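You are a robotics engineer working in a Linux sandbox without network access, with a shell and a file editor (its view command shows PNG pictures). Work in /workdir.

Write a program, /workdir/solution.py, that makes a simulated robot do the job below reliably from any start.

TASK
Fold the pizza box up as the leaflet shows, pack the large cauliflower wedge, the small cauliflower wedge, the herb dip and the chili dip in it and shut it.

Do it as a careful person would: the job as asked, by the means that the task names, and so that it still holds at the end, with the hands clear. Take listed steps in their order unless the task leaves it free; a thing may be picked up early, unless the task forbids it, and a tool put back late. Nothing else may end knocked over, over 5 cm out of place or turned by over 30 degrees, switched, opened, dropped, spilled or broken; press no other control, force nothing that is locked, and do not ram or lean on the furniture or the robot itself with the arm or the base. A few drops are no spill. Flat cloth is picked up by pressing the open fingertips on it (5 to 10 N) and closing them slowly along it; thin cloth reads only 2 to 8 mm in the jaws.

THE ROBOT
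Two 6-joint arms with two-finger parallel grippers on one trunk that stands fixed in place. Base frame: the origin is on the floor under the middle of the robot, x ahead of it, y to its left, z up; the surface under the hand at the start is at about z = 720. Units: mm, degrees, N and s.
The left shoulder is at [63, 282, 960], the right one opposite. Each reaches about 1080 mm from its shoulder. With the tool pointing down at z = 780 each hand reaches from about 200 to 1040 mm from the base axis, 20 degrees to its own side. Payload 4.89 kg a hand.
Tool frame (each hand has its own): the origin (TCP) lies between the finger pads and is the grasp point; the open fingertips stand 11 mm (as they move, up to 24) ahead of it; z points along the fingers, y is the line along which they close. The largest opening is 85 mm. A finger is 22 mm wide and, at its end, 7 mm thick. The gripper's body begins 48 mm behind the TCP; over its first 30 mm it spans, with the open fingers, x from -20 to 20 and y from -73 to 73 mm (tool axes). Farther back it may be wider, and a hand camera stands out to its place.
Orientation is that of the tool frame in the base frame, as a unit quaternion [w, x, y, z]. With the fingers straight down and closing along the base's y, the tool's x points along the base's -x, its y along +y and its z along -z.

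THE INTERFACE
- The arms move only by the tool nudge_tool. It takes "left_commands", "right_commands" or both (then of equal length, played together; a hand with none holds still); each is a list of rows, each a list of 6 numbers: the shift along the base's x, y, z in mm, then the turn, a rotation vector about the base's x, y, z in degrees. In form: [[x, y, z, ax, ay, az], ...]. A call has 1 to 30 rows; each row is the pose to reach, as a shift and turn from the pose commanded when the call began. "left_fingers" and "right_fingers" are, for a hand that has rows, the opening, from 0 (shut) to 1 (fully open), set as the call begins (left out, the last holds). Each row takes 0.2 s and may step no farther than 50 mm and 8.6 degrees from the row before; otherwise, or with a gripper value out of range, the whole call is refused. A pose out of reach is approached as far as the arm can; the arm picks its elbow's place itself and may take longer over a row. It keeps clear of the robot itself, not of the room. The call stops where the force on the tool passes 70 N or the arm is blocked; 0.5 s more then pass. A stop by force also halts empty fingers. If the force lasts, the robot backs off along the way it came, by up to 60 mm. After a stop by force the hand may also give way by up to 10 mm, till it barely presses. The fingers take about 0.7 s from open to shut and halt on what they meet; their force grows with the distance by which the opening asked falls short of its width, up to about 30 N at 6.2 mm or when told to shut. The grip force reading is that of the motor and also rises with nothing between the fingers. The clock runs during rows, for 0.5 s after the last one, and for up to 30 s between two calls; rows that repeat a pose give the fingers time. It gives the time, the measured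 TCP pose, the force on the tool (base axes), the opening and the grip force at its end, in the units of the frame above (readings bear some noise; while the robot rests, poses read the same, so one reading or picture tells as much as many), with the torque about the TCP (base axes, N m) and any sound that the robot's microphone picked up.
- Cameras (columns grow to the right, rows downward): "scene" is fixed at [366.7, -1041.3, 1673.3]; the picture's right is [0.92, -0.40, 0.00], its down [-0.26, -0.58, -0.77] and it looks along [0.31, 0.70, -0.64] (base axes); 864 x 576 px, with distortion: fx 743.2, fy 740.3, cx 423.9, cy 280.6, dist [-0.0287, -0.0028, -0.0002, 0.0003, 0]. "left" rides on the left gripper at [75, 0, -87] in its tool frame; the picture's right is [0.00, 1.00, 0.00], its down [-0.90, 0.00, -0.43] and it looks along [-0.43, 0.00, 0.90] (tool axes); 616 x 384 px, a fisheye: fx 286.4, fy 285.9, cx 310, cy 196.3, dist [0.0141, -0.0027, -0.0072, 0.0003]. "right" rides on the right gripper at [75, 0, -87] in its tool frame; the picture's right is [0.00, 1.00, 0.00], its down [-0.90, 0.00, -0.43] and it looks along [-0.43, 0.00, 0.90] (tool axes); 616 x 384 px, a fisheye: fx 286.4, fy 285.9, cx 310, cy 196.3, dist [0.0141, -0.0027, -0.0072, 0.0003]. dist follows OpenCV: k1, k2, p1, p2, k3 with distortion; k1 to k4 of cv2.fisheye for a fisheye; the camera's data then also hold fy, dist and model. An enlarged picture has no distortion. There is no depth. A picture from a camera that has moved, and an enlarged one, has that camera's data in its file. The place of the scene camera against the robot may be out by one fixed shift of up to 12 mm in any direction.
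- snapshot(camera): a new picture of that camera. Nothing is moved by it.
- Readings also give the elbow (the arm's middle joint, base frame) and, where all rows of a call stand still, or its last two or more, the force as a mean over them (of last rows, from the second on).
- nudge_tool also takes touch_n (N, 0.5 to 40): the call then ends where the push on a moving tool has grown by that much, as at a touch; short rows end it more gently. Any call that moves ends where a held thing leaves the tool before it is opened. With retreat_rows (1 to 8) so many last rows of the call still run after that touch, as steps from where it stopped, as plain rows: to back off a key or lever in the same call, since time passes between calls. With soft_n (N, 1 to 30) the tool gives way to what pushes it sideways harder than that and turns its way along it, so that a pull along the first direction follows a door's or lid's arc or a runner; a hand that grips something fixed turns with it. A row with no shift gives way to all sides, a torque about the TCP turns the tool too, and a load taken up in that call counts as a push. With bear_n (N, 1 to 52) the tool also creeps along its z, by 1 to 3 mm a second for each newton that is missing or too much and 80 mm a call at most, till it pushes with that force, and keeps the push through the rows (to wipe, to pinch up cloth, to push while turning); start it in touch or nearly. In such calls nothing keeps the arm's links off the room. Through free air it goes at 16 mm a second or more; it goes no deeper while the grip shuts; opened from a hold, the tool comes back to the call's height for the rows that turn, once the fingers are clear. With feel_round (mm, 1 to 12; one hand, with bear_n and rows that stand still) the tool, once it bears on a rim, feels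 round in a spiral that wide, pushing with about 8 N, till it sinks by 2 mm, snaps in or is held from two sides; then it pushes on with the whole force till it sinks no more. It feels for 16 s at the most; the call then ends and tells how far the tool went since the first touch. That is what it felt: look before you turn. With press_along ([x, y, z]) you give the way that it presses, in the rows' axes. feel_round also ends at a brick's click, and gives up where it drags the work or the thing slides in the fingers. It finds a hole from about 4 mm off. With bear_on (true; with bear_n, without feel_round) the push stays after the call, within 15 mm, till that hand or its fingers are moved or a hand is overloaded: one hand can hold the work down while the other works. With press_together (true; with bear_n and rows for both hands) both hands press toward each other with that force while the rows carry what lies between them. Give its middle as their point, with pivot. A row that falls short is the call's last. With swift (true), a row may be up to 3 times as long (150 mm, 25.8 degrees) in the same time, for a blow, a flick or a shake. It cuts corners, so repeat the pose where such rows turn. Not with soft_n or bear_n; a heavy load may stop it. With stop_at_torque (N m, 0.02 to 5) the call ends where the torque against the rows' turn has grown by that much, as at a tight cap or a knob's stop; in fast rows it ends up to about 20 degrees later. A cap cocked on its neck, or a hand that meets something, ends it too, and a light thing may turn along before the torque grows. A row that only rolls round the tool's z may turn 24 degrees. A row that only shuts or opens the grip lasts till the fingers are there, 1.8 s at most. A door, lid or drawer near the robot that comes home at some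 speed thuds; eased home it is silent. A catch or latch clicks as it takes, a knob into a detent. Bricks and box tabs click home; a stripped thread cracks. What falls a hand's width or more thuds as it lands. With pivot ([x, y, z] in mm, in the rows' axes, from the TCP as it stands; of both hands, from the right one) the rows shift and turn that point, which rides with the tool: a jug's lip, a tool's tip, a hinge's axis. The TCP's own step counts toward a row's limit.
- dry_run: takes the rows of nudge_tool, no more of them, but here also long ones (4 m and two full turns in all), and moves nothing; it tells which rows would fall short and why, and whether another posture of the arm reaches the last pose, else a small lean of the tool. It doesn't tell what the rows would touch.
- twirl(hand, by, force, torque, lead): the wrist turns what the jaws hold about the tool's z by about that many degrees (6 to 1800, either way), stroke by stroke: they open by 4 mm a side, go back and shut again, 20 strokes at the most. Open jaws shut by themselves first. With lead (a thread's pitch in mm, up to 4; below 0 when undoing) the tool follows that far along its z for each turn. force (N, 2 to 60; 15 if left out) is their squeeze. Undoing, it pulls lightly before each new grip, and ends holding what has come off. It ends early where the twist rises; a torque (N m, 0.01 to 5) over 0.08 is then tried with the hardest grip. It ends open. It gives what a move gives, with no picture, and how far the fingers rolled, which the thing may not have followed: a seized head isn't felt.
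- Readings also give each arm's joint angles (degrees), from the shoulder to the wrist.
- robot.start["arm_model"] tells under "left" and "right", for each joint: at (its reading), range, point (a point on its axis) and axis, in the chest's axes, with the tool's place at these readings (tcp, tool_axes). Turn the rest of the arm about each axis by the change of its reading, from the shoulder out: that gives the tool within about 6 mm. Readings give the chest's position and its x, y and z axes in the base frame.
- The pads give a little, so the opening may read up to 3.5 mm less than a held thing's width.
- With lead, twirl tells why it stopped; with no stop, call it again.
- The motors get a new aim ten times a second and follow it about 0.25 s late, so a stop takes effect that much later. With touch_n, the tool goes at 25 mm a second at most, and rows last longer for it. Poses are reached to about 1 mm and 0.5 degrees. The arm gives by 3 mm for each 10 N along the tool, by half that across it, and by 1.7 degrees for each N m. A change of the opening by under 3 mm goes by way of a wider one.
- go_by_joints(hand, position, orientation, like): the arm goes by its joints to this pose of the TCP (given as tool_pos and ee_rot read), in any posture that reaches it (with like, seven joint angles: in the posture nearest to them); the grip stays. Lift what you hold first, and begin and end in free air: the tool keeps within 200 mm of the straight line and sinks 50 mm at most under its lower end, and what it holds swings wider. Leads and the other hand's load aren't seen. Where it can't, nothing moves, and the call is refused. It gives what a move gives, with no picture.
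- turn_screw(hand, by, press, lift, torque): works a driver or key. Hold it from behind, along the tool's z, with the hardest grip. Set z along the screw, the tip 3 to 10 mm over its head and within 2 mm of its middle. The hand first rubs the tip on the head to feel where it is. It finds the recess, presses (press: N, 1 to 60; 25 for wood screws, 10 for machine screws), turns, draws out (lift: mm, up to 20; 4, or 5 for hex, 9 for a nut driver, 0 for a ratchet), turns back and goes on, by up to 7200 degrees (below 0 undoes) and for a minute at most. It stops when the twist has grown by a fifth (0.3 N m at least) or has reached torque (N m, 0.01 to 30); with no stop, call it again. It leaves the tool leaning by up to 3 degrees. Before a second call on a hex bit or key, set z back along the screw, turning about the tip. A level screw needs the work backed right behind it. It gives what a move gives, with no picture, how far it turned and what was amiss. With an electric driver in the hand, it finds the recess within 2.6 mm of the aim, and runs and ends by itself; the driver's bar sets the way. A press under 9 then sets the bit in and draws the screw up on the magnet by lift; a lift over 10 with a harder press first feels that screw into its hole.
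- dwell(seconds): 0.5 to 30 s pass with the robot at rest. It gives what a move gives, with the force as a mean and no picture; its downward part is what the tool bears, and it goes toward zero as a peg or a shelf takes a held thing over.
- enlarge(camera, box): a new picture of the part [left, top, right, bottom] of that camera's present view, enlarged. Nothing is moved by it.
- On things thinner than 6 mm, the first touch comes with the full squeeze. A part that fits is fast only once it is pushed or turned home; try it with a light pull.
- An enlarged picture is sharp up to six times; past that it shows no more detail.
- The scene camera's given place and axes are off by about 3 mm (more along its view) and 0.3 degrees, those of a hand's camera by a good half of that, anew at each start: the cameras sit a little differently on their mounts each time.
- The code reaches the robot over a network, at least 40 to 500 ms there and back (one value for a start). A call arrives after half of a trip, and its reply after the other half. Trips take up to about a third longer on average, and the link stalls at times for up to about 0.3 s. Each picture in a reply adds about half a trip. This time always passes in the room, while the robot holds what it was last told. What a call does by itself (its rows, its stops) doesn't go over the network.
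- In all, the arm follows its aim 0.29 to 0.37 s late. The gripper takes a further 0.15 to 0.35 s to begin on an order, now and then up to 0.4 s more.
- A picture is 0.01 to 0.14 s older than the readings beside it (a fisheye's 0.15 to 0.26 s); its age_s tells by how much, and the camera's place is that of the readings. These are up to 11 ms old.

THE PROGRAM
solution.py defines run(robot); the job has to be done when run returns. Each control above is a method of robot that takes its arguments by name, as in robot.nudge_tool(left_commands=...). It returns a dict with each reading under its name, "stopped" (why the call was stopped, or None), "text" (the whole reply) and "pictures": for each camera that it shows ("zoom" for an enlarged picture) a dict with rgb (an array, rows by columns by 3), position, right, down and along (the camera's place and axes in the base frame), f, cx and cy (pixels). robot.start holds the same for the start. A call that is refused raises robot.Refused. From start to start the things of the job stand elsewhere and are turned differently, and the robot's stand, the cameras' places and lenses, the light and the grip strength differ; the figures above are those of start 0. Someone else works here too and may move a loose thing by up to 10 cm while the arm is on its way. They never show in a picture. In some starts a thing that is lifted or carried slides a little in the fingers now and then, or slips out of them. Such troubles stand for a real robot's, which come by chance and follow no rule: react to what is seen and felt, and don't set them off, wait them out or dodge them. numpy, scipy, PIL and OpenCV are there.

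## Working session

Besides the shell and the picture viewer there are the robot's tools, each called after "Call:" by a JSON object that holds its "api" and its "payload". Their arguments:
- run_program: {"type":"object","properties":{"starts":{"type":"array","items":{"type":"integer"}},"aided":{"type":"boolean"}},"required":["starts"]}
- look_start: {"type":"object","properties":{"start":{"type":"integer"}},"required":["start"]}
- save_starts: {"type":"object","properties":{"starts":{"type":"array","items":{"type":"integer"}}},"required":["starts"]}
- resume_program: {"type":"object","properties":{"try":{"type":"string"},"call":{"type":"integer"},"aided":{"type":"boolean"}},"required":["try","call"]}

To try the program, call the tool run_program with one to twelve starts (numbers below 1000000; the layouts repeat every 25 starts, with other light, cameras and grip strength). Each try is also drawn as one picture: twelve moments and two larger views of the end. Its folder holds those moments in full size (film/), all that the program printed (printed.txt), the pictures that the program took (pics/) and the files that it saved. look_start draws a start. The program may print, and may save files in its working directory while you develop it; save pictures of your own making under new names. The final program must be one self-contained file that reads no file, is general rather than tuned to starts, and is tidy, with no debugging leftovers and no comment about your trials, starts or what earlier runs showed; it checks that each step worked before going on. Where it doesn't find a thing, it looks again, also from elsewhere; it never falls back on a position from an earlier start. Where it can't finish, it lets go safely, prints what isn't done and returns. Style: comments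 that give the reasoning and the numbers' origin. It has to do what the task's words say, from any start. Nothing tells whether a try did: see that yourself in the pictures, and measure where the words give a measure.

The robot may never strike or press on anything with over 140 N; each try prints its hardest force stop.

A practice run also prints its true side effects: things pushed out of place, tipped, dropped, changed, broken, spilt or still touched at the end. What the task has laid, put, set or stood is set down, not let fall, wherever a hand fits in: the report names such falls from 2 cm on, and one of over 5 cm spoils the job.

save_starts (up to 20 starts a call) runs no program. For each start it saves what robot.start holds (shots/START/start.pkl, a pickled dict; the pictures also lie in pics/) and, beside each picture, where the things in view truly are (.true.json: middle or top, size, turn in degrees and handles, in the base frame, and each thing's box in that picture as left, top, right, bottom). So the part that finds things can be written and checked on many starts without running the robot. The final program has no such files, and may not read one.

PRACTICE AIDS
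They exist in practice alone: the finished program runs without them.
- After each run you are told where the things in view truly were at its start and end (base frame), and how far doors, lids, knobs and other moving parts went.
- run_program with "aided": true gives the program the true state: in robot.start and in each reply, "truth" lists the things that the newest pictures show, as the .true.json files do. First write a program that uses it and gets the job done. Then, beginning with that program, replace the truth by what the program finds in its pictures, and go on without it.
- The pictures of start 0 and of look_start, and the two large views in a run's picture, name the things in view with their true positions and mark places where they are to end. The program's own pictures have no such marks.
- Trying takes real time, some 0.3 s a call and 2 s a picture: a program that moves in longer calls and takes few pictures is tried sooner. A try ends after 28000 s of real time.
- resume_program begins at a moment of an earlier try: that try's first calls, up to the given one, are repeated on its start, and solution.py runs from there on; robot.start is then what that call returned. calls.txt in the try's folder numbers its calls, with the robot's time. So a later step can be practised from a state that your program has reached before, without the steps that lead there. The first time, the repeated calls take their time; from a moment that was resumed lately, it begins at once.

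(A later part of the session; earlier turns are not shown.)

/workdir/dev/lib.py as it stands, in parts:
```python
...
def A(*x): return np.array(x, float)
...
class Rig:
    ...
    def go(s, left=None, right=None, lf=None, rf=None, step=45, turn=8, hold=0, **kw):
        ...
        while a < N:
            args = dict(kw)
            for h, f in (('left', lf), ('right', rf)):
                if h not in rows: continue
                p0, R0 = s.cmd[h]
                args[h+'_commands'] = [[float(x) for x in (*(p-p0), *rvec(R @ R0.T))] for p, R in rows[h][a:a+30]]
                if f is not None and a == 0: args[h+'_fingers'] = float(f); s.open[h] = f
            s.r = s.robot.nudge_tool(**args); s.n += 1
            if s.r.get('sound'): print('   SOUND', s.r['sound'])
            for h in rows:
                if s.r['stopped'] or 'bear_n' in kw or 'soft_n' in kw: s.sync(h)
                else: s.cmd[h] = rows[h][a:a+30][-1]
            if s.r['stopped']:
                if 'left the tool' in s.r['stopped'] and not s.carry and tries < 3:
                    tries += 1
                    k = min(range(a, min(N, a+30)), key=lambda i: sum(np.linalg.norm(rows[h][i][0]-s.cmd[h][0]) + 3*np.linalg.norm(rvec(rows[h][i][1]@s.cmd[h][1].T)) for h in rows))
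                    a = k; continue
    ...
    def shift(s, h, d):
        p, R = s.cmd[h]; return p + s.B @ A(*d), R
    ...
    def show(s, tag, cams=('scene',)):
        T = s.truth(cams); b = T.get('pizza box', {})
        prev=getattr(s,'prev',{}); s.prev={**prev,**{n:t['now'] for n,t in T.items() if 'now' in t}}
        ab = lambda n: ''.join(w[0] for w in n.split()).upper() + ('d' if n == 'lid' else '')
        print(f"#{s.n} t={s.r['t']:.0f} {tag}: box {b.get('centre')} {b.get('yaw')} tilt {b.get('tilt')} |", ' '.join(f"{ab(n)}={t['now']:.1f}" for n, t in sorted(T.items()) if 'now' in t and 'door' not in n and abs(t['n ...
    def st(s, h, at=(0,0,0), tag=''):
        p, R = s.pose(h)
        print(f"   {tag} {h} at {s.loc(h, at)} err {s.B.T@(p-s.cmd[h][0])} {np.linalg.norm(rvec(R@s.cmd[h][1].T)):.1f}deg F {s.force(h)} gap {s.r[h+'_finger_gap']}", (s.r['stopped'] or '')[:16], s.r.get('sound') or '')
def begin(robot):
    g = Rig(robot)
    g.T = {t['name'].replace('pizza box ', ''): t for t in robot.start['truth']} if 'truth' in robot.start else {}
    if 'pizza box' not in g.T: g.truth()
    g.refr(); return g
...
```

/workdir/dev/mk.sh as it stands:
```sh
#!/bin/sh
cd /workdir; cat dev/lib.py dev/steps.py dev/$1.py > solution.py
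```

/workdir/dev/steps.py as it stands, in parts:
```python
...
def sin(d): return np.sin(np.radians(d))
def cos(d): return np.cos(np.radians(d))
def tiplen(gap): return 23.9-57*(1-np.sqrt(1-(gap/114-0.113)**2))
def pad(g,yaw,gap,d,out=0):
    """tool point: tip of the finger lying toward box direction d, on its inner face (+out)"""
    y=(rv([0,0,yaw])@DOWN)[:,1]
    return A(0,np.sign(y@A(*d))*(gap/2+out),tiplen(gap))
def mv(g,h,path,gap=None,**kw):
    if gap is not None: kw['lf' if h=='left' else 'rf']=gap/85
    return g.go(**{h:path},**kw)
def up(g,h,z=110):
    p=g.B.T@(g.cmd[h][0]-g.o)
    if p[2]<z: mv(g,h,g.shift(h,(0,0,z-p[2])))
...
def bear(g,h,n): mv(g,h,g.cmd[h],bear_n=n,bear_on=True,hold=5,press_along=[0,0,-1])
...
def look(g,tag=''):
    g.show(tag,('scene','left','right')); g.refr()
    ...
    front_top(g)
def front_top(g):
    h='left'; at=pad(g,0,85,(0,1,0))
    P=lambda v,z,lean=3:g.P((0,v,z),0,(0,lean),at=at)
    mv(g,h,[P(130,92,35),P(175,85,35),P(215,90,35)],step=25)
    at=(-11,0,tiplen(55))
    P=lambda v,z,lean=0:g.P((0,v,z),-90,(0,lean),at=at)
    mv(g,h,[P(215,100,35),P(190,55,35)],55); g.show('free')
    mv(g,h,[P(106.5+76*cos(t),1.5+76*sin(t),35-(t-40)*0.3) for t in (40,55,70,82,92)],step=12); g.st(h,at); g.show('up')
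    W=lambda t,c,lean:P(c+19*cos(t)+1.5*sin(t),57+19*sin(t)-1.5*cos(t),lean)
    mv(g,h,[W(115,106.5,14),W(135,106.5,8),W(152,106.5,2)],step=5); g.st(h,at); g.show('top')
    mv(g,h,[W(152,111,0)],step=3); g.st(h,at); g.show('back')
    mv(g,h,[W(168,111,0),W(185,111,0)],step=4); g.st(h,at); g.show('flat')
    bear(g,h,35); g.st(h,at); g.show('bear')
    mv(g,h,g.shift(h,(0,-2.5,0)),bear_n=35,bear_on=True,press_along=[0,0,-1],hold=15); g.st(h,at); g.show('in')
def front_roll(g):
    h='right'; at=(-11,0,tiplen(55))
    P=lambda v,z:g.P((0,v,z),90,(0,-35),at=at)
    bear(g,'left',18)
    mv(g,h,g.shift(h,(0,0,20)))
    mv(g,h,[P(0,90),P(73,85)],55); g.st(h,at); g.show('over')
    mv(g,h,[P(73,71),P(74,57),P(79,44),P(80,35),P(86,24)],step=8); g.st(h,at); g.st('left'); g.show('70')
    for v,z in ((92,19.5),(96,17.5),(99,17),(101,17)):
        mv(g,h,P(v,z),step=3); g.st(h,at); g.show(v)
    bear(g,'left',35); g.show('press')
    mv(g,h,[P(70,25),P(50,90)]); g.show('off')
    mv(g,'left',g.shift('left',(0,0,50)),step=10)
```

```bash
cd /workdir
sed -i "s/s.r.get('sound')/s.r.get('heard')/g; s/s.r\['sound'\]/s.r['heard']/g" dev/lib.py; cat runs/027_start4/printed.txt | cut -c1-170; sed -n '/^def front_lift/,$p' runs/027_start4/solution.py | tail -32
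```

```text
#3 t=212 : box [726.0, -56.0, 721.0] -178.0 tilt 0 | FW=83.1 IW=17.8 LBE=85.0 LFE=88.6 LS=84.9 RBE=87.9 RFE=88.6 RS=84.7 WT=10.6
#6 t=218 free: box [726.0, -56.0, 721.0] -178.0 tilt 0 | FW=43.9 IW=10.9 LFE=87.4 RFE=86.3 WT=4.4
    left at [ -1.8 113.2  73.8] err [-1.8 -0.1 -0.6] 0.7deg F [0.5 1.1 2.2] gap 54.9  
#9 t=223 90: box [726.0, -56.0, 721.0] -178.0 tilt 0 | FW=90.1 IW=32.1 LFE=90.0 RFE=90.1 WT=12.0
    left at [ -0.3 103.4  73.5] err [-0.3  1.1  0.6] 0.8deg F [-1.9  3.1  2.9] gap 55.2  
#11 t=225 41: box [726.0, -56.0, 721.0] -178.0 tilt 0 | FW=91.1 IW=45.4 LFE=99.2 RFE=98.5 WT=21.8
    left at [ 0.3 94.2 66.8] err [0.3 0.7 1.2] 0.8deg F [-0.5  1.3  4. ] gap 55.4  
#13 t=227 25: box [726.0, -56.0, 721.0] -178.0 tilt 0 | IW=50.4 WT=41.1
    left at [-0.3 88.9 51.6] err [-0.3  0.3  1.2] 0.7deg F [-0.1  0.1  2.8] gap 55.8  
#15 t=230 15: box [726.0, -56.0, 721.0] -178.0 tilt 0 | IW=68.6 LFE=93.9 RFE=94.0 WT=48.4
    left at [-1.1 91.7 47.4] err [-1.1 -0.9 -0.2] 0.3deg F [ 0.1 -0.2  4. ] gap 43.5  
#18 t=233 42: box [726.0, -56.0, 721.0] -178.0 tilt 0 | FW=87.7 IW=83.3 LFE=89.3 RFE=89.3
STOP stopped in row 2 (left hand): the held thing left the tool; the commanded pose is now the measured one
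    left at [-0.7 95.3 46.3] err [ 0.   3.1 -0.4] 0.3deg F [-0.2  2.5  2.7] gap 33.9  
#21 t=237 31: box [726.0, -56.0, 721.0] -178.0 tilt 0 | FW=88.6 IW=99.4 WT=43.9
STOP stopped in row 2 (left hand): the held thing left the tool; the commanded pose is now the measured one
    left at [-0.1 98.1 42.6] err [-0.6  2.7  0.1] 0.8deg F [0.  4.1 1.3] gap 23.0  
#24 t=241 20: box [726.0, -56.0, 721.0] -178.0 tilt 0 | FW=89.5 IW=112.7 LS=86.7 RS=86.7 WT=46.9
STOP stopped in row 2 (left hand): the held thing left the tool; the commanded pose is now the measured one
    left at [ -0.4 101.4  40.2] err [-0.4  0.9 -0.5] 0.1deg F [ 0.4 -0.6 -0.1] gap 14.8  
#27 t=244 12: box [726.0, -56.0, 721.0] -178.0 tilt 0 | FW=90.4 IW=122.0 LS=87.5 RS=87.5 WT=49.4
STOP stopped in row 1 (left hand): the held thing left the tool; the commanded pose is now the measured one
    left at [ -0.3 103.4  39.1] err [-0.1  1.4 -0.3] 0.2deg F [ 0.9  1.4 -0.8] gap 10.1  
#30 t=248 7: box [726.0, -56.0, 721.0] -178.0 tilt 0 | IW=120.8 WT=57.2
#35 t=252 end: box [726.0, -56.0, 721.0] -178.0 tilt 0 | FW=51.8 IW=71.3 LFE=87.4 LS=85.0 RFE=86.3 RS=85.1 WT=30.0
done
    P=lambda v,z,lean=3:g.P((0,v,z),0,(0,lean),at=at)
    over(g,h,P(228.5,10),85)
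    edge_push(g,h,(0,-1,0),n); g.st(h,at)
    a0=(g.B.T@(g.cmd[h][0]+g.cmd[h][1]@at-g.o))[1]-221.5
    mv(g,h,[P(166.5+R*cos(t)+a0-0.75*t/8,R*sin(t)-1) for t in range(8,41,8)],hold=6); g.st(h,at); g.show('lift')
    mv(g,h,[P(226,35),P(232,20,35),P(228,6,35),P(213,6,35)],step=20); g.st(h,at); g.show('gap')
    mv(g,h,[P(106.5+r*cos(t),1.5+r*sin(t),35) for t,r in ((8,106),(16,105.5),(24,105),(35,104),(50,102),(65,100),(80,98),(95,96))],step=15); g.st(h,at); g.show('wall')
    g.robot.dwell(seconds=3)
    mv(g,h,[P(130,92,35),P(175,80,35),P(230,65,45),P(250,45,48)],step=20); g.show('free')
def jaws(g,O,gap,lean):
    m=A(*O)+gap/2*A(-cos(lean),sin(lean))
    return g.P((0,*m),0,(0,lean),at=(0,0,tiplen(gap)))
def front_roll(g):
    h='left'
    W=lambda t,r:(106.5+r*cos(t)+2.5*sin(t),1.5+r*sin(t)-2.5*cos(t))
    I=lambda t,lean:jaws(g,A(106.5+95*cos(t),1.5+95*sin(t))+54*A(cos(lean),-sin(lean)),54,lean)
    mv(g,h,I(42,48),54,hold=2)
    mv(g,h,[I(55,53),I(70,59),I(85,62),I(97,62),jaws(g,(109.5,41),54,60)],step=12); g.st(h); g.show('90')
    for z,lean in ((40,41),(36,25),(24,15)):
        mv(g,h,jaws(g,(109.5,z),54,lean),turn=4,step=8); g.st(h); g.show(lean)
    for z,gap,lean in ((22,42,11),(16,31,5),(13,20,0),(13,12,0),(13,7,0)):
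        mv(g,h,jaws(g,(109 if gap>10 else 107,z),gap,lean),turn=5,step=8)
        mv(g,h,g.cmd[h],gap,hold=3); g.st(h); g.show(gap)
    mv(g,h,g.cmd[h],45,hold=3); up(g,h); up(g,h)
def run(robot):
    g = begin(robot); look(g)
    bear(g,'right',40)
    at=pad(g,0,85,(0,1,0))
    P=lambda v,z,lean=3:g.P((0,v,z),0,(0,lean),at=at)
    mv(g,'left',[P(130,92,35),P(175,80,35),P(230,65,45),P(250,45,48)],step=20); g.show('free')
    front_roll(g); look(g,'end')
    print('done')
```

```bash
cd /workdir; python3 - <<'EOF'
s=open('dev/steps.py').read()
i=s.index('def front_top(g):')
s=s[:i]+'''def front_top(g):
    h='left'; at=pad(g,0,85,(0,1,0))
    P=lambda v,z,lean=3:g.P((0,v,z),0,(0,lean),at=at)
    mv(g,h,[P(130,92,35),P(175,85,35),P(215,90,35)],step=25)
    at=(-11,0,tiplen(55))
    P=lambda v,z,lean=0:g.P((0,v,z),-90,(0,lean),at=at)
    mv(g,h,[P(215,100,35),P(190,55,35)],55)
    mv(g,h,[P(106.5+76*cos(t),1.5+76*sin(t),35-(t-40)*0.3) for t in (40,55,70,82,91)],step=12); g.show('up')
    W=lambda t,c,lean:P(c+19*cos(t)+1.5*sin(t),57+19*sin(t)-1.5*cos(t),lean)
    mv(g,h,[W(115,107.5,14),W(135,108.5,8),W(152,110.5,2),W(168,111,0),W(185,111,0)],step=5); g.st(h,at); g.show('flat')
    mv(g,h,g.cmd[h],bear_n=20,press_along=[0,0,-1],hold=15); g.st(h,at); g.show('bear')
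    mv(g,h,[g.shift(h,(0,10,10)),g.shift(h,(0,40,25)),g.shift(h,(0,80,50))],step=20); g.show('rel')
def jaws(g,O,gap,lean,u=45):
    m=A(*O)+gap/2*A(-cos(lean),sin(lean))
    return g.P((u,*m),0,(0,lean),at=(0,0,tiplen(gap)))
def front_roll(g):
    h='left'
    I=lambda t,lean:jaws(g,A(106.5+95*cos(t),1.5+95*sin(t))+54*A(cos(lean),-sin(lean)),54,lean)
    p=I(55,50)
    mv(g,h,[(p[0]+g.B@A(0,30,50),p[1]),p],54)
    mv(g,h,[I(70,59),I(85,62),I(97,62),jaws(g,(109.5,41),54,60)],step=12); g.st(h); g.show('90')
    mv(g,h,[jaws(g,(109.5,z),54,lean) for z,lean in ((40,41),(36,25),(24,15))],turn=4,step=8); g.st(h); g.show('15')
    for z,gap,lean in ((22,42,11),(16,31,5),(13,20,0),(13,12,0)):
        mv(g,h,jaws(g,(108.7,z),gap,lean),turn=5,step=8)
        mv(g,h,g.cmd[h],gap,hold=3); g.st(h); g.show(gap)
    mv(g,h,jaws(g,(108,13),9.4,0),7,hold=5); g.st(h); g.show('shut')
def front_lock(g):
    h='right'; at=(0,0,23.5)
    mv(g,h,g.shift(h,(0,0,15)))
    P=lambda u,v,z:g.P((u,v,z),0,(-15,-10),at=at)
    mv(g,h,[g.P((-30,-40,80),90,(0,-25),at=at),P(-90,0,90),P(-85,101.5,85),P(-85,101.5,70)],0)
    mv(g,h,g.shift(h,(0,0,-15)),touch_n=4,step=3); g.st(h,at)
    for n in (20,30,40,50):
        bear(g,h,n); g.st(h,at); g.show(n)
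    mv(g,'left',g.cmd['left'],30,hold=5); g.show('open')
    g.r=g.robot.dwell(seconds=4); g.show('held')
    mv(g,h,g.shift(h,(0,0,30))); up(g,'left')
'''
open('dev/steps.py','w').write(s)
EOF
cat > dev/e2.py <<'EOF'
def run(robot):
    g = begin(robot); look(g)
    bear(g,'right',40)
    front_top(g); front_roll(g); front_lock(g); look(g,'end')
    print('done')
EOF
sh dev/mk.sh e2
```

```text
(no output)
```

Call:
{"api": "resume_program", "payload": {"try": "025_start4", "call": 100, "aided": true}}

```text
start 4: the program ran to its end; ended at 298 s after 59 calls; force stops 0; side effects: none; picture: runs/034_start4/film.png
truly, at the start (base frame, mm): pizza box middle [739.0, -22.0, 721.0], turned -175.0 degrees; large cauliflower wedge middle [879.0, 301.0, 734.0], turned 70.0 degrees; pizza box inside top [739.0, -24.0, 723.0], turned -175.0 degrees; small cauliflower wedge middle [797.0, 332.0, 734.0], turned -110.0 degrees; herb dip middle [955.0, 231.0, 734.0], turned 70.0 degrees; chili dip middle [983.0, 309.0, 734.0], turned 70.0 degrees; door lever middle [489.0, 672.0, 1021.0], turned to -0.0 degrees (shut 0.0, open 40.0); pizza box right back ear middle [622.0, -166.0, 721.0], turned to 0.0 degrees (shut 90.0, open 0.0); pizza box right side middle [610.0, -34.0, 721.0], turned to 0.0 degrees (shut 90.0, open 0.0); pizza box right lid wing middle [645.0, -299.0, 721.0], turned to 0.0 degrees (shut 90.0, open 0.0); pizza box back wall middle [751.0, -156.0, 721.0], turned to -0.0 degrees (shut 90.0, open 0.0); pizza box inner wall middle [721.0, 172.0, 721.0], turned to 0.0 degrees (shut 90.0, open 0.0); pizza box right front ear middle [598.0, 98.0, 721.0], turned to -0.0 degrees (shut 90.0, open 0.0); pizza box lid middle [763.0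, -285.0, 721.0], turned to 0.0 degrees (shut 90.0, open 0.0); pizza box wall top middle [724.0, 142.0, 721.0], turned to -0.0 degrees (shut 90.0, open 0.0); pizza box front wall middle [726.0, 111.0, 721.0], turned to -0.0 degrees (shut 90.0, open 0.0)
truly, at the end (base frame, mm): pizza box middle [727.0, -56.0, 722.0], turned -178.0 degrees; large cauliflower wedge middle [879.0, 301.0, 734.0], turned 70.0 degrees; pizza box inside top [727.0, -58.0, 723.0], turned -178.0 degrees; small cauliflower wedge middle [797.0, 332.0, 734.0], turned -110.0 degrees; herb dip middle [955.0, 231.0, 734.0], turned 70.0 degrees; chili dip middle [983.0, 309.0, 734.0], turned 70.0 degrees; pizza box wall top middle [723.0, 47.0, 776.0], turned to 94.9 degrees (shut 90.0, open 0.0); pizza box front wall middle [723.0, 51.0, 749.0], turned to 89.5 degrees (shut 90.0, open 0.0); pizza box inner wall middle [724.0, 44.0, 749.0], turned to 84.3 degrees (shut 90.0, open 0.0); pizza box right side middle [625.0, -59.0, 749.0], turned to 89.8 degrees (shut 90.0, open 0.0); pizza box left side middle [828.0, -53.0, 749.0], turned to 89.8 degrees (shut 90.0, open 0.0); pizza box right back ear middle [658.0, -163.0, 749.0], turned to 87.6 degrees (shut 90.0, open 0.0); pizza box left back ear middle [802.0, -160.0, 749.0], turned to 84.8 degrees (shut 90.0, open 0.0); pizza box back wall middle [731.0, -190.0, 722.0], turned to -0.0 degrees (shut 90.0, open 0.0); small sheet pan middle [884.0, 300.0, 725.0], turned 70.0 degrees; pizza box right lid wing middle [616.0, -327.0, 722.0], turned to 0.3 degrees (shut 90.0, open 0.0)
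truly, parts that move: door lever turns from 0 (shut) to 40 (open) degrees: -0 at the start, -0 to -0 on the way, -0 at the end; pizza box right back ear turns from 90 (shut) to 0 (open) degrees: 0 at the start, 0 to 87.9 on the way, 87.6 at the end; pizza box right side turns from 90 (shut) to 0 (open) degrees: 0 at the start, 0 to 89.8 on the way, 89.8 at the end; pizza box right lid wing turns from 90 (shut) to 0 (open) degrees: 0 at the start, 0 to 0.3 on the way, 0.3 at the end; pizza box back wall turns from 90 (shut) to 0 (open) degrees: -0 at the start, -1.8 to 0.3 on the way, -0 at the end; pizza box inner wall turns from 90 (shut) to 0 (open) degrees: 0 at the start, 0 to 109.2 on the way, 84.3 at the end; pizza box right front ear turns from 90 (shut) to 0 (open) degrees: -0 at the start, -0 to 95.5 on the way, 89.6 at the end; pizza box lid turns from 90 (shut) to 0 (open) degrees: 0 at the start, -0.2 to 0 on the way, -0.2 at the end
tilt 0 | IW=18.7 LFE=95.5 LS=85.9 RFE=95.5 RS=85.9 WT=72.6
#15 t=235 rel: box [726.0, -56.0, 721.0] -178.0 tilt 0 | FW=49.5 IW=11.0 LFE=87.4 LS=85.0 RFE=86.3 RS=85.1 WT=39.1
    left at [ 44.5 112.7  73.1] err [-0.5 -0.7 -1.3] 0.3deg F [-0.5  3.1  1.3] gap 55.1  
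#18 t=242 90: box [726.0, -56.0, 721.0] -178.0 tilt 0 | FW=87.4 LFE=89.2 RFE=89.2
    left at [44.8 87.1 52. ] err [-0.2 -1.5  1.6] 0.6deg F [0.5 0.4 4.5] gap 56.0  
#20 t=245 15: box [726.0, -56.0, 721.0] -178.0 tilt 0 | FW=90.6 IW=47.0 LFE=94.8 LS=86.6 RFE=94.8 RS=86.6 WT=67.6
    left at [45.  91.5 47.7] err [ 0.  -0.8  0.1] 0.4deg F [-1.2  1.2  2.8] gap 44.7  
#23 t=249 42: box [726.0, -56.0, 721.0] -178.0 tilt 0 | FW=87.4 IW=49.8 LFE=89.4 LS=88.0 RFE=89.4 RS=88.0 WT=79.6
    left at [44.9 95.3 41.3] err [-0.1  0.   0.9] 0.1deg F [-0.  -3.6 -0.6] gap 31.9  
#27 t=254 31: box [726.0, -56.0, 721.0] -178.0 tilt 0 | FW=88.1 IW=63.2 LS=89.1 RS=89.1 WT=85.9
    left at [44.6 97.9 37.3] err [-0.4 -0.8  0.5] 0.4deg F [ 0.7 -8.  -0.1] gap 22.8  
#30 t=258 20: box [726.0, -56.0, 721.0] -178.0 tilt 0 | FW=88.9 IW=71.4 WT=91.0
STOP stopped in row 1 (left hand): the held thing left the tool; the commanded pose is now the measured one
    left at [44.6 99.6 37.8] err [0.1 0.7 0.2] 0.3deg F [-1.1  1.4  1.3] gap 20.2  
#36 t=265 12: box [726.0, -55.0, 721.0] -178.0 tilt 0 | IW=81.4 WT=84.2
    left at [ 44.4 100.9  38. ] err [-0.6 -2.4  1.1] 0.8deg F [-0.6 -7.8  2.5] gap 17.9  
#38 t=267 shut: box [726.0, -55.0, 721.0] -178.0 tilt 0 | IW=92.0 WT=77.4
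    right at [-84.6 102.2  63.1] err [0. 0. 0.] 0.0deg F [ 0.2 -0.3  0.2] gap 0.0 stopped in row 5 
   SOUND click, click
    right at [-84.7 102.4  61.6] err [0. 0. 0.] 0.0deg F [-3.6 -0.3 21.8] gap 0.0  click, click
#44 t=278 20: box [727.0, -57.0, 722.0] -178.0 tilt 0 | BW=-0.5 FW=89.7 IW=99.8 WT=80.5
    right at [-84.5 102.9  61.2] err [0. 0. 0.] 0.0deg F [-5.1 -1.8 28.7] gap 0.0  
#46 t=281 30: box [727.0, -57.0, 723.0] -178.0 tilt 1 | IW=97.0 WT=83.4
    right at [-84.3 102.9  60.3] err [0. 0. 0.] 0.0deg F [-7.2 -3.5 38.6] gap 0.0  
#48 t=283 40: box [727.0, -57.0, 723.0] -178.0 tilt 1 | IW=90.4 WT=90.1
    right at [-84.1 103.4  60.1] err [0. 0. 0.] 0.0deg F [-9.8 -5.  48.6] gap 0.0  
#50 t=285 50: box [727.0, -57.0, 723.0] -178.0 tilt 1 | IW=88.1 WT=92.4
#52 t=288 open: box [727.0, -56.0, 724.0] -178.0 tilt 1 | IW=84.4 WT=94.9
#53 t=293 held: box [727.0, -56.0, 723.0] -178.0 tilt 1 | 
#58 t=297 end: box [727.0, -56.0, 722.0] -178.0 tilt 0 | BW=-0.0
done
```

```bash
cd /workdir
cat > dev/e2.py <<'EOF'
def run(robot):
    g = begin(robot); look(g)
    bear(g,'right',40)
    at=pad(g,0,85,(0,1,0))
    P=lambda v,z,lean=3:g.P((0,v,z),0,(0,lean),at=at)
    mv(g,'left',[P(130,92,35),P(175,85,35),P(215,90,45)],step=25); g.show('free')
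    front_roll(g); front_lock(g); look(g,'end')
    print('done')
EOF
sh dev/mk.sh e2
```

```text
(no output)
```

Call:
{"api": "resume_program", "payload": {"try": "025_start4", "call": 100, "aided": true}}

```text
start 4: the program ran to its end; ended at 295 s after 46 calls; force stops 0; side effects: pizza box roll is still touched; pizza box inner is still touched; picture: runs/035_start4/film.png
truly, at the start (base frame, mm): pizza box middle [739.0, -22.0, 721.0], turned -175.0 degrees; large cauliflower wedge middle [879.0, 301.0, 734.0], turned 70.0 degrees; pizza box inside top [739.0, -24.0, 723.0], turned -175.0 degrees; small cauliflower wedge middle [797.0, 332.0, 734.0], turned -110.0 degrees; herb dip middle [955.0, 231.0, 734.0], turned 70.0 degrees; chili dip middle [983.0, 309.0, 734.0], turned 70.0 degrees; door lever middle [489.0, 672.0, 1021.0], turned to -0.0 degrees (shut 0.0, open 40.0); pizza box right back ear middle [622.0, -166.0, 721.0], turned to 0.0 degrees (shut 90.0, open 0.0); pizza box right side middle [610.0, -34.0, 721.0], turned to 0.0 degrees (shut 90.0, open 0.0); pizza box right lid wing middle [645.0, -299.0, 721.0], turned to 0.0 degrees (shut 90.0, open 0.0); pizza box back wall middle [751.0, -156.0, 721.0], turned to -0.0 degrees (shut 90.0, open 0.0); pizza box inner wall middle [721.0, 172.0, 721.0], turned to 0.0 degrees (shut 90.0, open 0.0); pizza box right front ear middle [598.0, 98.0, 721.0], turned to -0.0 degrees (shut 90.0, open 0.0); pizza box lid middle [763.0, -285.0, 721.0], turned to 0.0 degrees (shut 90.0, open 0.0); pizza box wall top middle [724.0, 142.0, 721.0], turned to -0.0 degrees (shut 90.0, open 0.0); pizza box front wall middle [726.0, 111.0, 721.0], turned to -0.0 degrees (shut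 90.0, open 0.0)
truly, at the end (base frame, mm): pizza box middle [763.0, -56.0, 780.0], turned -175.0 degrees; large cauliflower wedge middle [879.0, 301.0, 734.0], turned 70.0 degrees; pizza box inside top [763.0, -57.0, 781.0], turned -175.0 degrees; small cauliflower wedge middle [797.0, 332.0, 734.0], turned -110.0 degrees; herb dip middle [955.0, 231.0, 734.0], turned 70.0 degrees; chili dip middle [983.0, 309.0, 734.0], turned 70.0 degrees; pizza box left front ear middle [807.0, 54.0, 838.0], turned to 87.4 degrees (shut 90.0, open 0.0); pizza box front wall middle [742.0, 61.0, 801.0], turned to 66.2 degrees (shut 90.0, open 0.0); pizza box inner wall middle [728.0, 46.0, 830.0], turned to 105.1 degrees (shut 90.0, open 0.0); pizza box wall top middle [728.0, 72.0, 826.0], turned to 5.1 degrees (shut 90.0, open 0.0); pizza box right front ear middle [674.0, 42.0, 772.0], turned to 86.2 degrees (shut 90.0, open 0.0); pizza box right side middle [658.0, -65.0, 758.0], turned to 84.5 degrees (shut 90.0, open 0.0); pizza box left side middle [843.0, -48.0, 851.0], turned to 85.4 degrees (shut 90.0, open 0.0); pizza box left back ear middle [826.0, -156.0, 841.0], turned to 84.9 degrees (shut 90.0, open 0.0); pizza box right back ear middle [692.0, -167.0, 774.0], turned to 87.8 degrees (shut 90.0, open 0.0); pizza box back wall middle [775.0, -189.0, 782.0], turned to 1.1 degrees (shut 90.0, open 0.0)
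truly, parts that move: door lever turns from 0 (shut) to 40 (open) degrees: -0 at the start, -0 to -0 on the way, -0 at the end; pizza box right back ear turns from 90 (shut) to 0 (open) degrees: 0 at the start, 0 to 87.9 on the way, 87.8 at the end; pizza box right side turns from 90 (shut) to 0 (open) degrees: 0 at the start, 0 to 90.1 on the way, 84.5 at the end; pizza box right lid wing turns from 90 (shut) to 0 (open) degrees: 0 at the start, 0 to 0 on the way, 0 at the end; pizza box back wall turns from 90 (shut) to 0 (open) degrees: -0 at the start, -2.9 to 1.1 on the way, 1.1 at the end; pizza box inner wall turns from 90 (shut) to 0 (open) degrees: 0 at the start, 0 to 111.9 on the way, 105.1 at the end; pizza box right front ear turns from 90 (shut) to 0 (open) degrees: -0 at the start, -0 to 88.9 on the way, 86.2 at the end; pizza box lid turns from 90 (shut) to 0 (open) degrees: 0 at the start, -0.2 to 0 on the way, -0.2 at the end
#3 t=212 : box [726.0, -56.0, 721.0] -178.0 tilt 0 | FW=83.1 IW=17.8 LBE=85.0 LFE=88.6 LS=84.9 RBE=87.9 RFE=88.6 RS=84.7 WT=10.6
#6 t=218 free: box [726.0, -56.0, 721.0] -178.0 tilt 0 | FW=43.9 IW=10.9 LFE=87.4 RFE=86.3 WT=4.4
    left at [ 45.  115.1  78.1] err [0.  1.7 3.7] 0.3deg F [ 1.2  6.9 10.8] gap 57.6  
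#9 t=223 90: box [726.0, -56.0, 721.0] -178.0 tilt 0 | FW=85.4 IW=1.2 LFE=88.9 RFE=88.9 WT=-7.0
    left at [45.5 89.8 56.1] err [0.5 1.2 5.7] 0.6deg F [-0.4  6.1 13.1] gap 61.2  
#11 t=227 15: box [726.0, -56.0, 721.0] -178.0 tilt 0 | FW=83.9 IW=51.0 WT=13.2
    left at [45.2 93.2 49.9] err [0.2 0.9 2.3] 0.5deg F [0.1 3.6 5.5] gap 56.8  
#14 t=231 42: box [726.0, -56.0, 721.0] -178.0 tilt 0 | FW=77.9 IW=72.0 LFE=87.8 RFE=87.7 WT=7.0
    left at [45.1 95.1 44.4] err [ 0.1 -0.2  4. ] 0.3deg F [1.3 3.  8.4] gap 57.7  
#17 t=239 31: box [726.0, -56.0, 721.0] -178.0 tilt 0 | FW=76.3 IW=82.4
    left at [44.8 98.  39.6] err [-0.2 -0.7  2.8] 0.4deg F [4.  2.3 5.6] gap 57.9  
#20 t=247 20: box [726.0, -56.0, 721.0] -178.0 tilt 0 | FW=73.8 IW=92.2
    left at [ 45.1 102.9  38. ] err [0.1 0.2 1.1] 0.4deg F [-0.8  2.1  5. ] gap 57.6  
#23 t=255 12: box [726.0, -56.0, 721.0] -178.0 tilt 0 | FW=68.9 IW=97.1 RFE=86.3
    left at [ 45.1 103.7  38. ] err [0.1 0.4 1.1] 0.4deg F [0.2 1.8 4.4] gap 56.9  
#25 t=262 shut: box [726.0, -56.0, 721.0] -178.0 tilt 0 | FW=68.2 IW=97.8
    right at [-86.7 101.3  66.6] err [0. 0. 0.] 0.0deg F [0.3 0.1 1.5] gap 0.2 stopped in row 4 
    right at [-86.4 102.2  63.8] err [0. 0. 0.] 0.0deg F [-4.6  0.5 20. ] gap 0.2  
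#31 t=272 20: box [727.0, -63.0, 722.0] -178.0 tilt 0 | FW=60.6 IW=104.9 LFE=85.0
    right at [-86.5 102.6  63.1] err [0. 0. 0.] 0.0deg F [-7.4 -0.2 29.2] gap 0.2  
#33 t=275 30: box [727.0, -63.0, 723.0] -178.0 tilt 1 | IW=105.7
    right at [-86.4 103.2  62.3] err [0. 0. 0.] 0.0deg F [-8.7  0.8 39.8] gap 0.2  
#35 t=277 40: box [727.0, -64.0, 725.0] -178.0 tilt 1 | BW=-1.4 IW=106.9 LS=86.2 RS=86.3
    right at [-86.5 104.   60.9] err [0. 0. 0.] 0.0deg F [-10.3   0.7  48.9] gap 0.2  
#37 t=280 50: box [727.0, -64.0, 727.0] -178.0 tilt 2 | BW=-2.4 IW=108.7 LFE=86.5 LS=87.6 RFE=86.5 RS=87.5
#39 t=287 open: box [728.0, -64.0, 731.0] -178.0 tilt 4 | IW=111.8 LFE=88.0 LS=90.1 RFE=88.0 RS=90.1
#40 t=292 held: box [728.0, -63.0, 730.0] -178.0 tilt 3 | 
#45 t=294 end: box [763.0, -56.0, 779.0] -175.0 tilt 27 | BW=1.1 FW=66.2 IW=105.2 LS=85.4 RFE=86.2 RS=84.5 WT=5.1
done
```

```bash
cd /workdir; python3 - <<'EOF'
s=open('dev/steps.py').read()
s=s.replace('''    p=I(55,50)
    mv(g,h,[(p[0]+g.B@A(0,30,50),p[1]),p],54)
    mv(g,h,[I(70,59)''','''    mv(g,h,I(36,45),54,hold=2)
    mv(g,h,[I(55,53),I(70,59)''')
open('dev/steps.py','w').write(s)
EOF
sed -i 's/P(175,85,35),P(215,90,45)\],step=25/P(175,80,35),P(230,65,45),P(250,45,48)],step=25/' dev/e2.py; sh dev/mk.sh e2
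```

```text
(no output)
```

Call:
{"api": "resume_program", "payload": {"try": "025_start4", "call": 100, "aided": true}}

```text
start 4: the program ran to its end; ended at 281 s after 50 calls; force stops 0; side effects: none; picture: runs/036_start4/film.png
truly, at the start (base frame, mm): pizza box middle [739.0, -22.0, 721.0], turned -175.0 degrees; large cauliflower wedge middle [879.0, 301.0, 734.0], turned 70.0 degrees; pizza box inside top [739.0, -24.0, 723.0], turned -175.0 degrees; small cauliflower wedge middle [797.0, 332.0, 734.0], turned -110.0 degrees; herb dip middle [955.0, 231.0, 734.0], turned 70.0 degrees; chili dip middle [983.0, 309.0, 734.0], turned 70.0 degrees; door lever middle [489.0, 672.0, 1021.0], turned to -0.0 degrees (shut 0.0, open 40.0); pizza box right back ear middle [622.0, -166.0, 721.0], turned to 0.0 degrees (shut 90.0, open 0.0); pizza box right side middle [610.0, -34.0, 721.0], turned to 0.0 degrees (shut 90.0, open 0.0); pizza box right lid wing middle [645.0, -299.0, 721.0], turned to 0.0 degrees (shut 90.0, open 0.0); pizza box back wall middle [751.0, -156.0, 721.0], turned to -0.0 degrees (shut 90.0, open 0.0); pizza box inner wall middle [721.0, 172.0, 721.0], turned to 0.0 degrees (shut 90.0, open 0.0); pizza box right front ear middle [598.0, 98.0, 721.0], turned to -0.0 degrees (shut 90.0, open 0.0); pizza box lid middle [763.0, -285.0, 721.0], turned to 0.0 degrees (shut 90.0, open 0.0); pizza box wall top middle [724.0, 142.0, 721.0], turned to -0.0 degrees (shut 90.0, open 0.0); pizza box front wall middle [726.0, 111.0, 721.0], turned to -0.0 degrees (shut 90.0, open 0.0)
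truly, at the end (base frame, mm): pizza box middle [726.0, -53.0, 722.0], turned -178.0 degrees; large cauliflower wedge middle [879.0, 301.0, 734.0], turned 70.0 degrees; pizza box inside top [726.0, -55.0, 723.0], turned -178.0 degrees; small cauliflower wedge middle [797.0, 332.0, 734.0], turned -110.0 degrees; herb dip middle [955.0, 231.0, 734.0], turned 70.0 degrees; chili dip middle [983.0, 309.0, 734.0], turned 70.0 degrees; pizza box wall top middle [723.0, 50.0, 776.0], turned to 93.4 degrees (shut 90.0, open 0.0); pizza box front wall middle [723.0, 54.0, 749.0], turned to 89.5 degrees (shut 90.0, open 0.0); pizza box inner wall middle [723.0, 47.0, 749.0], turned to 85.8 degrees (shut 90.0, open 0.0); pizza box right side middle [625.0, -56.0, 749.0], turned to 89.8 degrees (shut 90.0, open 0.0); pizza box left side middle [828.0, -50.0, 749.0], turned to 89.8 degrees (shut 90.0, open 0.0); pizza box right back ear middle [657.0, -160.0, 749.0], turned to 87.8 degrees (shut 90.0, open 0.0); pizza box left back ear middle [802.0, -156.0, 749.0], turned to 84.9 degrees (shut 90.0, open 0.0); pizza box back wall middle [731.0, -187.0, 722.0], turned to -0.1 degrees (shut 90.0, open 0.0); small sheet pan middle [884.0, 300.0, 725.0], turned 70.0 degrees; pizza box right lid wing middle [616.0, -324.0, 722.0], turned to 0.2 degrees (shut 90.0, open 0.0)
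truly, parts that move: door lever turns from 0 (shut) to 40 (open) degrees: -0 at the start, -0 to -0 on the way, -0 at the end; pizza box right back ear turns from 90 (shut) to 0 (open) degrees: 0 at the start, 0 to 87.9 on the way, 87.8 at the end; pizza box right side turns from 90 (shut) to 0 (open) degrees: 0 at the start, 0 to 89.8 on the way, 89.8 at the end; pizza box right lid wing turns from 90 (shut) to 0 (open) degrees: 0 at the start, 0 to 0.2 on the way, 0.2 at the end; pizza box back wall turns from 90 (shut) to 0 (open) degrees: -0 at the start, -1.6 to 0.2 on the way, -0.1 at the end; pizza box inner wall turns from 90 (shut) to 0 (open) degrees: 0 at the start, 0 to 121.1 on the way, 85.8 at the end; pizza box right front ear turns from 90 (shut) to 0 (open) degrees: -0 at the start, -0 to 94.4 on the way, 89.6 at the end; pizza box lid turns from 90 (shut) to 0 (open) degrees: 0 at the start, -0.2 to 0 on the way, -0.2 at the end
#3 t=212 : box [726.0, -56.0, 721.0] -178.0 tilt 0 | FW=83.1 IW=17.8 LBE=85.0 LFE=88.6 LS=84.9 RBE=87.9 RFE=88.6 RS=84.7 WT=10.6
#6 t=218 free: box [726.0, -56.0, 721.0] -178.0 tilt 0 | FW=43.9 IW=10.9 LFE=87.4 RFE=86.3 WT=4.4
    left at [ 44.  114.4  75. ] err [-1.   1.1  0.6] 0.5deg F [0.5 2.7 2.7] gap 54.8  
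#9 t=223 90: box [726.0, -56.0, 721.0] -178.0 tilt 0 | FW=90.7 IW=23.5 LFE=93.4 RFE=93.1 WT=16.4
    left at [44.8 87.9 52. ] err [-0.2 -0.7  1.6] 0.8deg F [0.5 0.2 3.5] gap 57.6  
#11 t=227 15: box [726.0, -56.0, 721.0] -178.0 tilt 0 | IW=65.2 LFE=94.6 RFE=94.4 WT=53.1
    left at [44.7 92.9 48.6] err [-0.3  0.6  1. ] 0.4deg F [ 0.7 -0.3  2.5] gap 42.7  
#16 t=235 42: box [726.0, -56.0, 721.0] -178.0 tilt 0 | FW=87.2 IW=81.4 LFE=89.2 RFE=89.2 WT=50.8
    left at [44.9 94.8 40.6] err [-0.1 -0.5  0.2] 0.2deg F [ 0.9 -2.9  0.7] gap 31.9  
#20 t=240 31: box [726.0, -56.0, 721.0] -178.0 tilt 0 | FW=88.6 IW=97.5 LS=86.3 RS=86.3 WT=52.4
    left at [45.  98.3 37. ] err [-0.  -0.4  0.2] 0.4deg F [ 2.6 -3.1  0.4] gap 21.0  
#23 t=243 20: box [726.0, -56.0, 721.0] -178.0 tilt 0 | FW=89.4 IW=110.3 LS=87.2 RS=87.2 WT=54.4
    left at [ 44.6 103.1  35.2] err [-0.4  0.4 -1.7] 0.3deg F [-1.  -4.1 -2.3] gap 12.1  
#27 t=248 12: box [726.0, -56.0, 721.0] -178.0 tilt 0 | FW=90.4 IW=121.1
    left at [ 44.9 104.1  35.1] err [-0.1  0.8 -1.8] 0.4deg F [ 1.5 -4.6 -0.1] gap 9.2  
#29 t=251 shut: box [726.0, -56.0, 721.0] -178.0 tilt 0 | IW=120.1 WT=59.3
    right at [-85.4 102.7  63.6] err [0. 0. 0.] 0.0deg F [ 0.3 -1.   1.8] gap 0.0 stopped in row 5 
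    right at [-85.5 102.8  63. ] err [0. 0. 0.] 0.0deg F [-3.4 -0.3 19.4] gap 0.0  
#35 t=262 20: box [726.0, -54.0, 722.0] -178.0 tilt 0 | BW=-0.4 IW=118.4 WT=61.2
   SOUND click, click
    right at [-85.1 102.7  61. ] err [0. 0. 0.] 0.0deg F [-5.2 -2.8 29. ] gap 0.0  click, click
#37 t=264 30: box [726.0, -54.0, 723.0] -178.0 tilt 0 | IW=100.3 LS=88.8 RS=88.8 WT=80.0
    right at [-85.  103.2  60.7] err [0. 0. 0.] 0.0deg F [-7.1 -3.6 37.3] gap 0.0  
#39 t=266 40: box [726.0, -54.0, 723.0] -178.0 tilt 1 | IW=97.9 WT=82.5
    right at [-84.5 103.1  59.8] err [0. 0. 0.] 0.0deg F [-9.7 -4.7 48. ] gap 0.0  
#41 t=269 50: box [726.0, -54.0, 723.0] -178.0 tilt 1 | IW=89.7 WT=90.8
#43 t=271 open: box [727.0, -54.0, 724.0] -178.0 tilt 1 | IW=85.7 WT=94.8
#44 t=276 held: box [727.0, -54.0, 723.0] -178.0 tilt 1 | 
#49 t=280 end: box [726.0, -53.0, 722.0] -178.0 tilt 0 | BW=-0.1 WT=93.4
done
```

```bash
cd /workdir
python3 - <<'EOF'
s=open('dev/steps.py').read()
i=s.index('def front_top(g):'); j=s.index('def jaws(')
s=s[:i]+s[j:]
s=s.replace("    front_top(g)\n","    mv(g,h,[P(130,92,35),P(175,80,35),P(230,65,45),P(250,45,48)],step=25); g.show('free')\n")
open('dev/steps.py','w').write(s)
EOF
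tail -3 runs/036_start4/calls.txt; ls runs/002_start4/pics
```

```text
148 280.1 s snapshot
149 280.4 s snapshot
150 280.7 s snapshot
000_left.json
000_left.png
000_right.json
000_right.png
000_scene.json
000_scene.png
001_zoom.json
001_zoom.png
002_zoom.json
002_zoom.png
003_zoom.json
003_zoom.png
004_zoom.json
004_zoom.png
005_zoom.json
005_zoom.png
006_zoom.json
006_zoom.png
007_zoom.json
007_zoom.png
008_zoom.json
008_zoom.png
009_zoom.json
009_zoom.png
010_zoom.json
010_zoom.png
011_zoom.json
011_zoom.png
```

View /workdir/runs/036_start4/film.png

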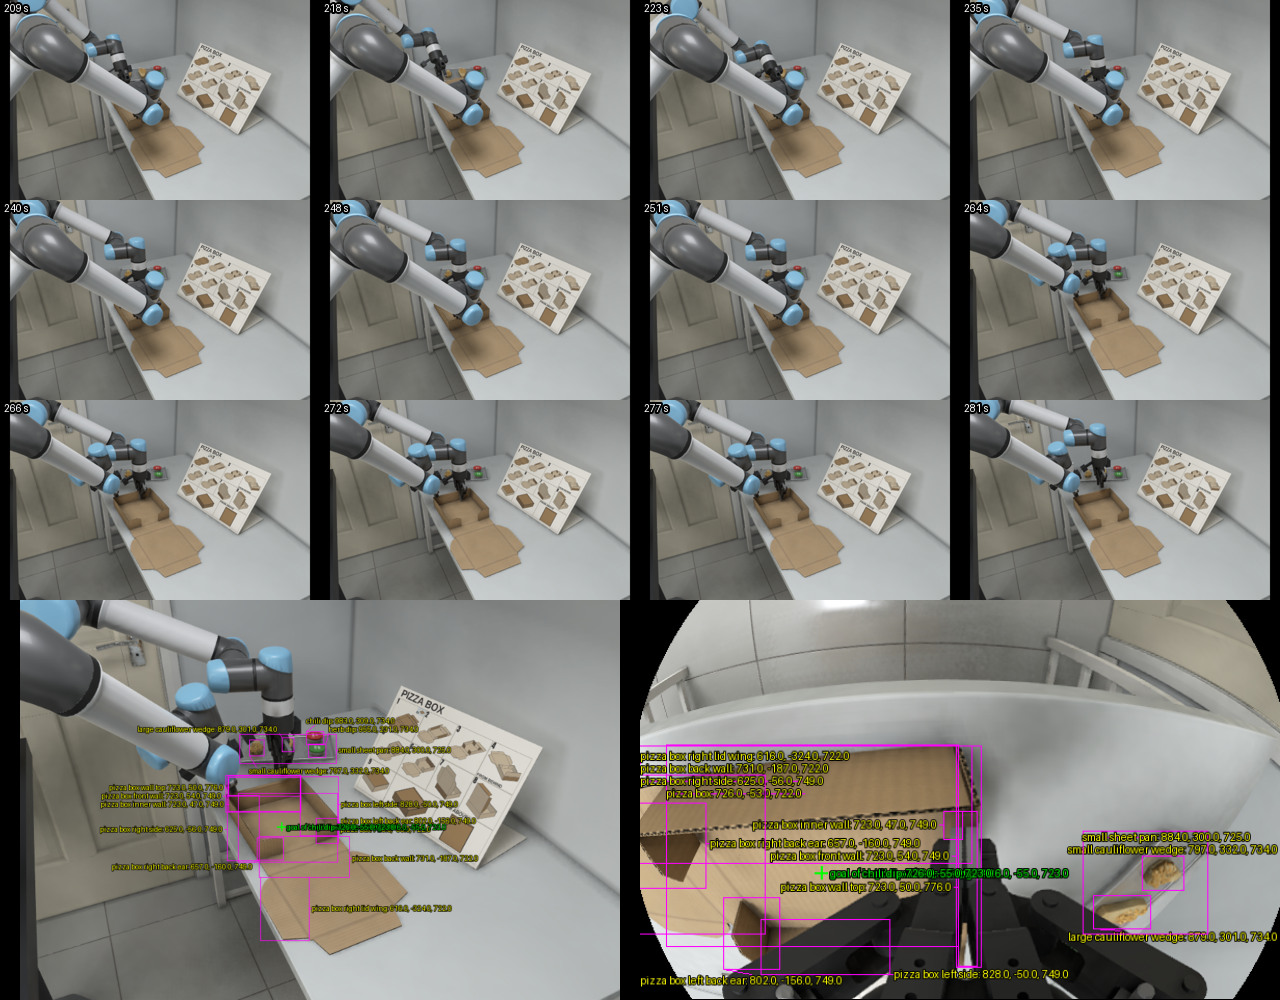

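```bash
cd /workdir; python3 -c "
import cv2,glob,numpy as np
fs=sorted(glob.glob('runs/002_start4/pics/*zoom*.png'))
im=[cv2.imread(f) for f in fs]; print([i.shape for i in im])
im=[cv2.resize(i,(400,300)) for i in im]+[np.zeros((300,400,3),np.uint8)]
cv2.imwrite('/tmp/a.png',np.vstack([np.hstack(im[i:i+4]) for i in (0,4,8)]))"
```

```text
[(576, 864, 3), (576, 864, 3), (576, 864, 3), (576, 864, 3), (576, 864, 3), (576, 864, 3), (576, 864, 3), (576, 864, 3), (576, 864, 3), (576, 864, 3), (576, 864, 3)]
```

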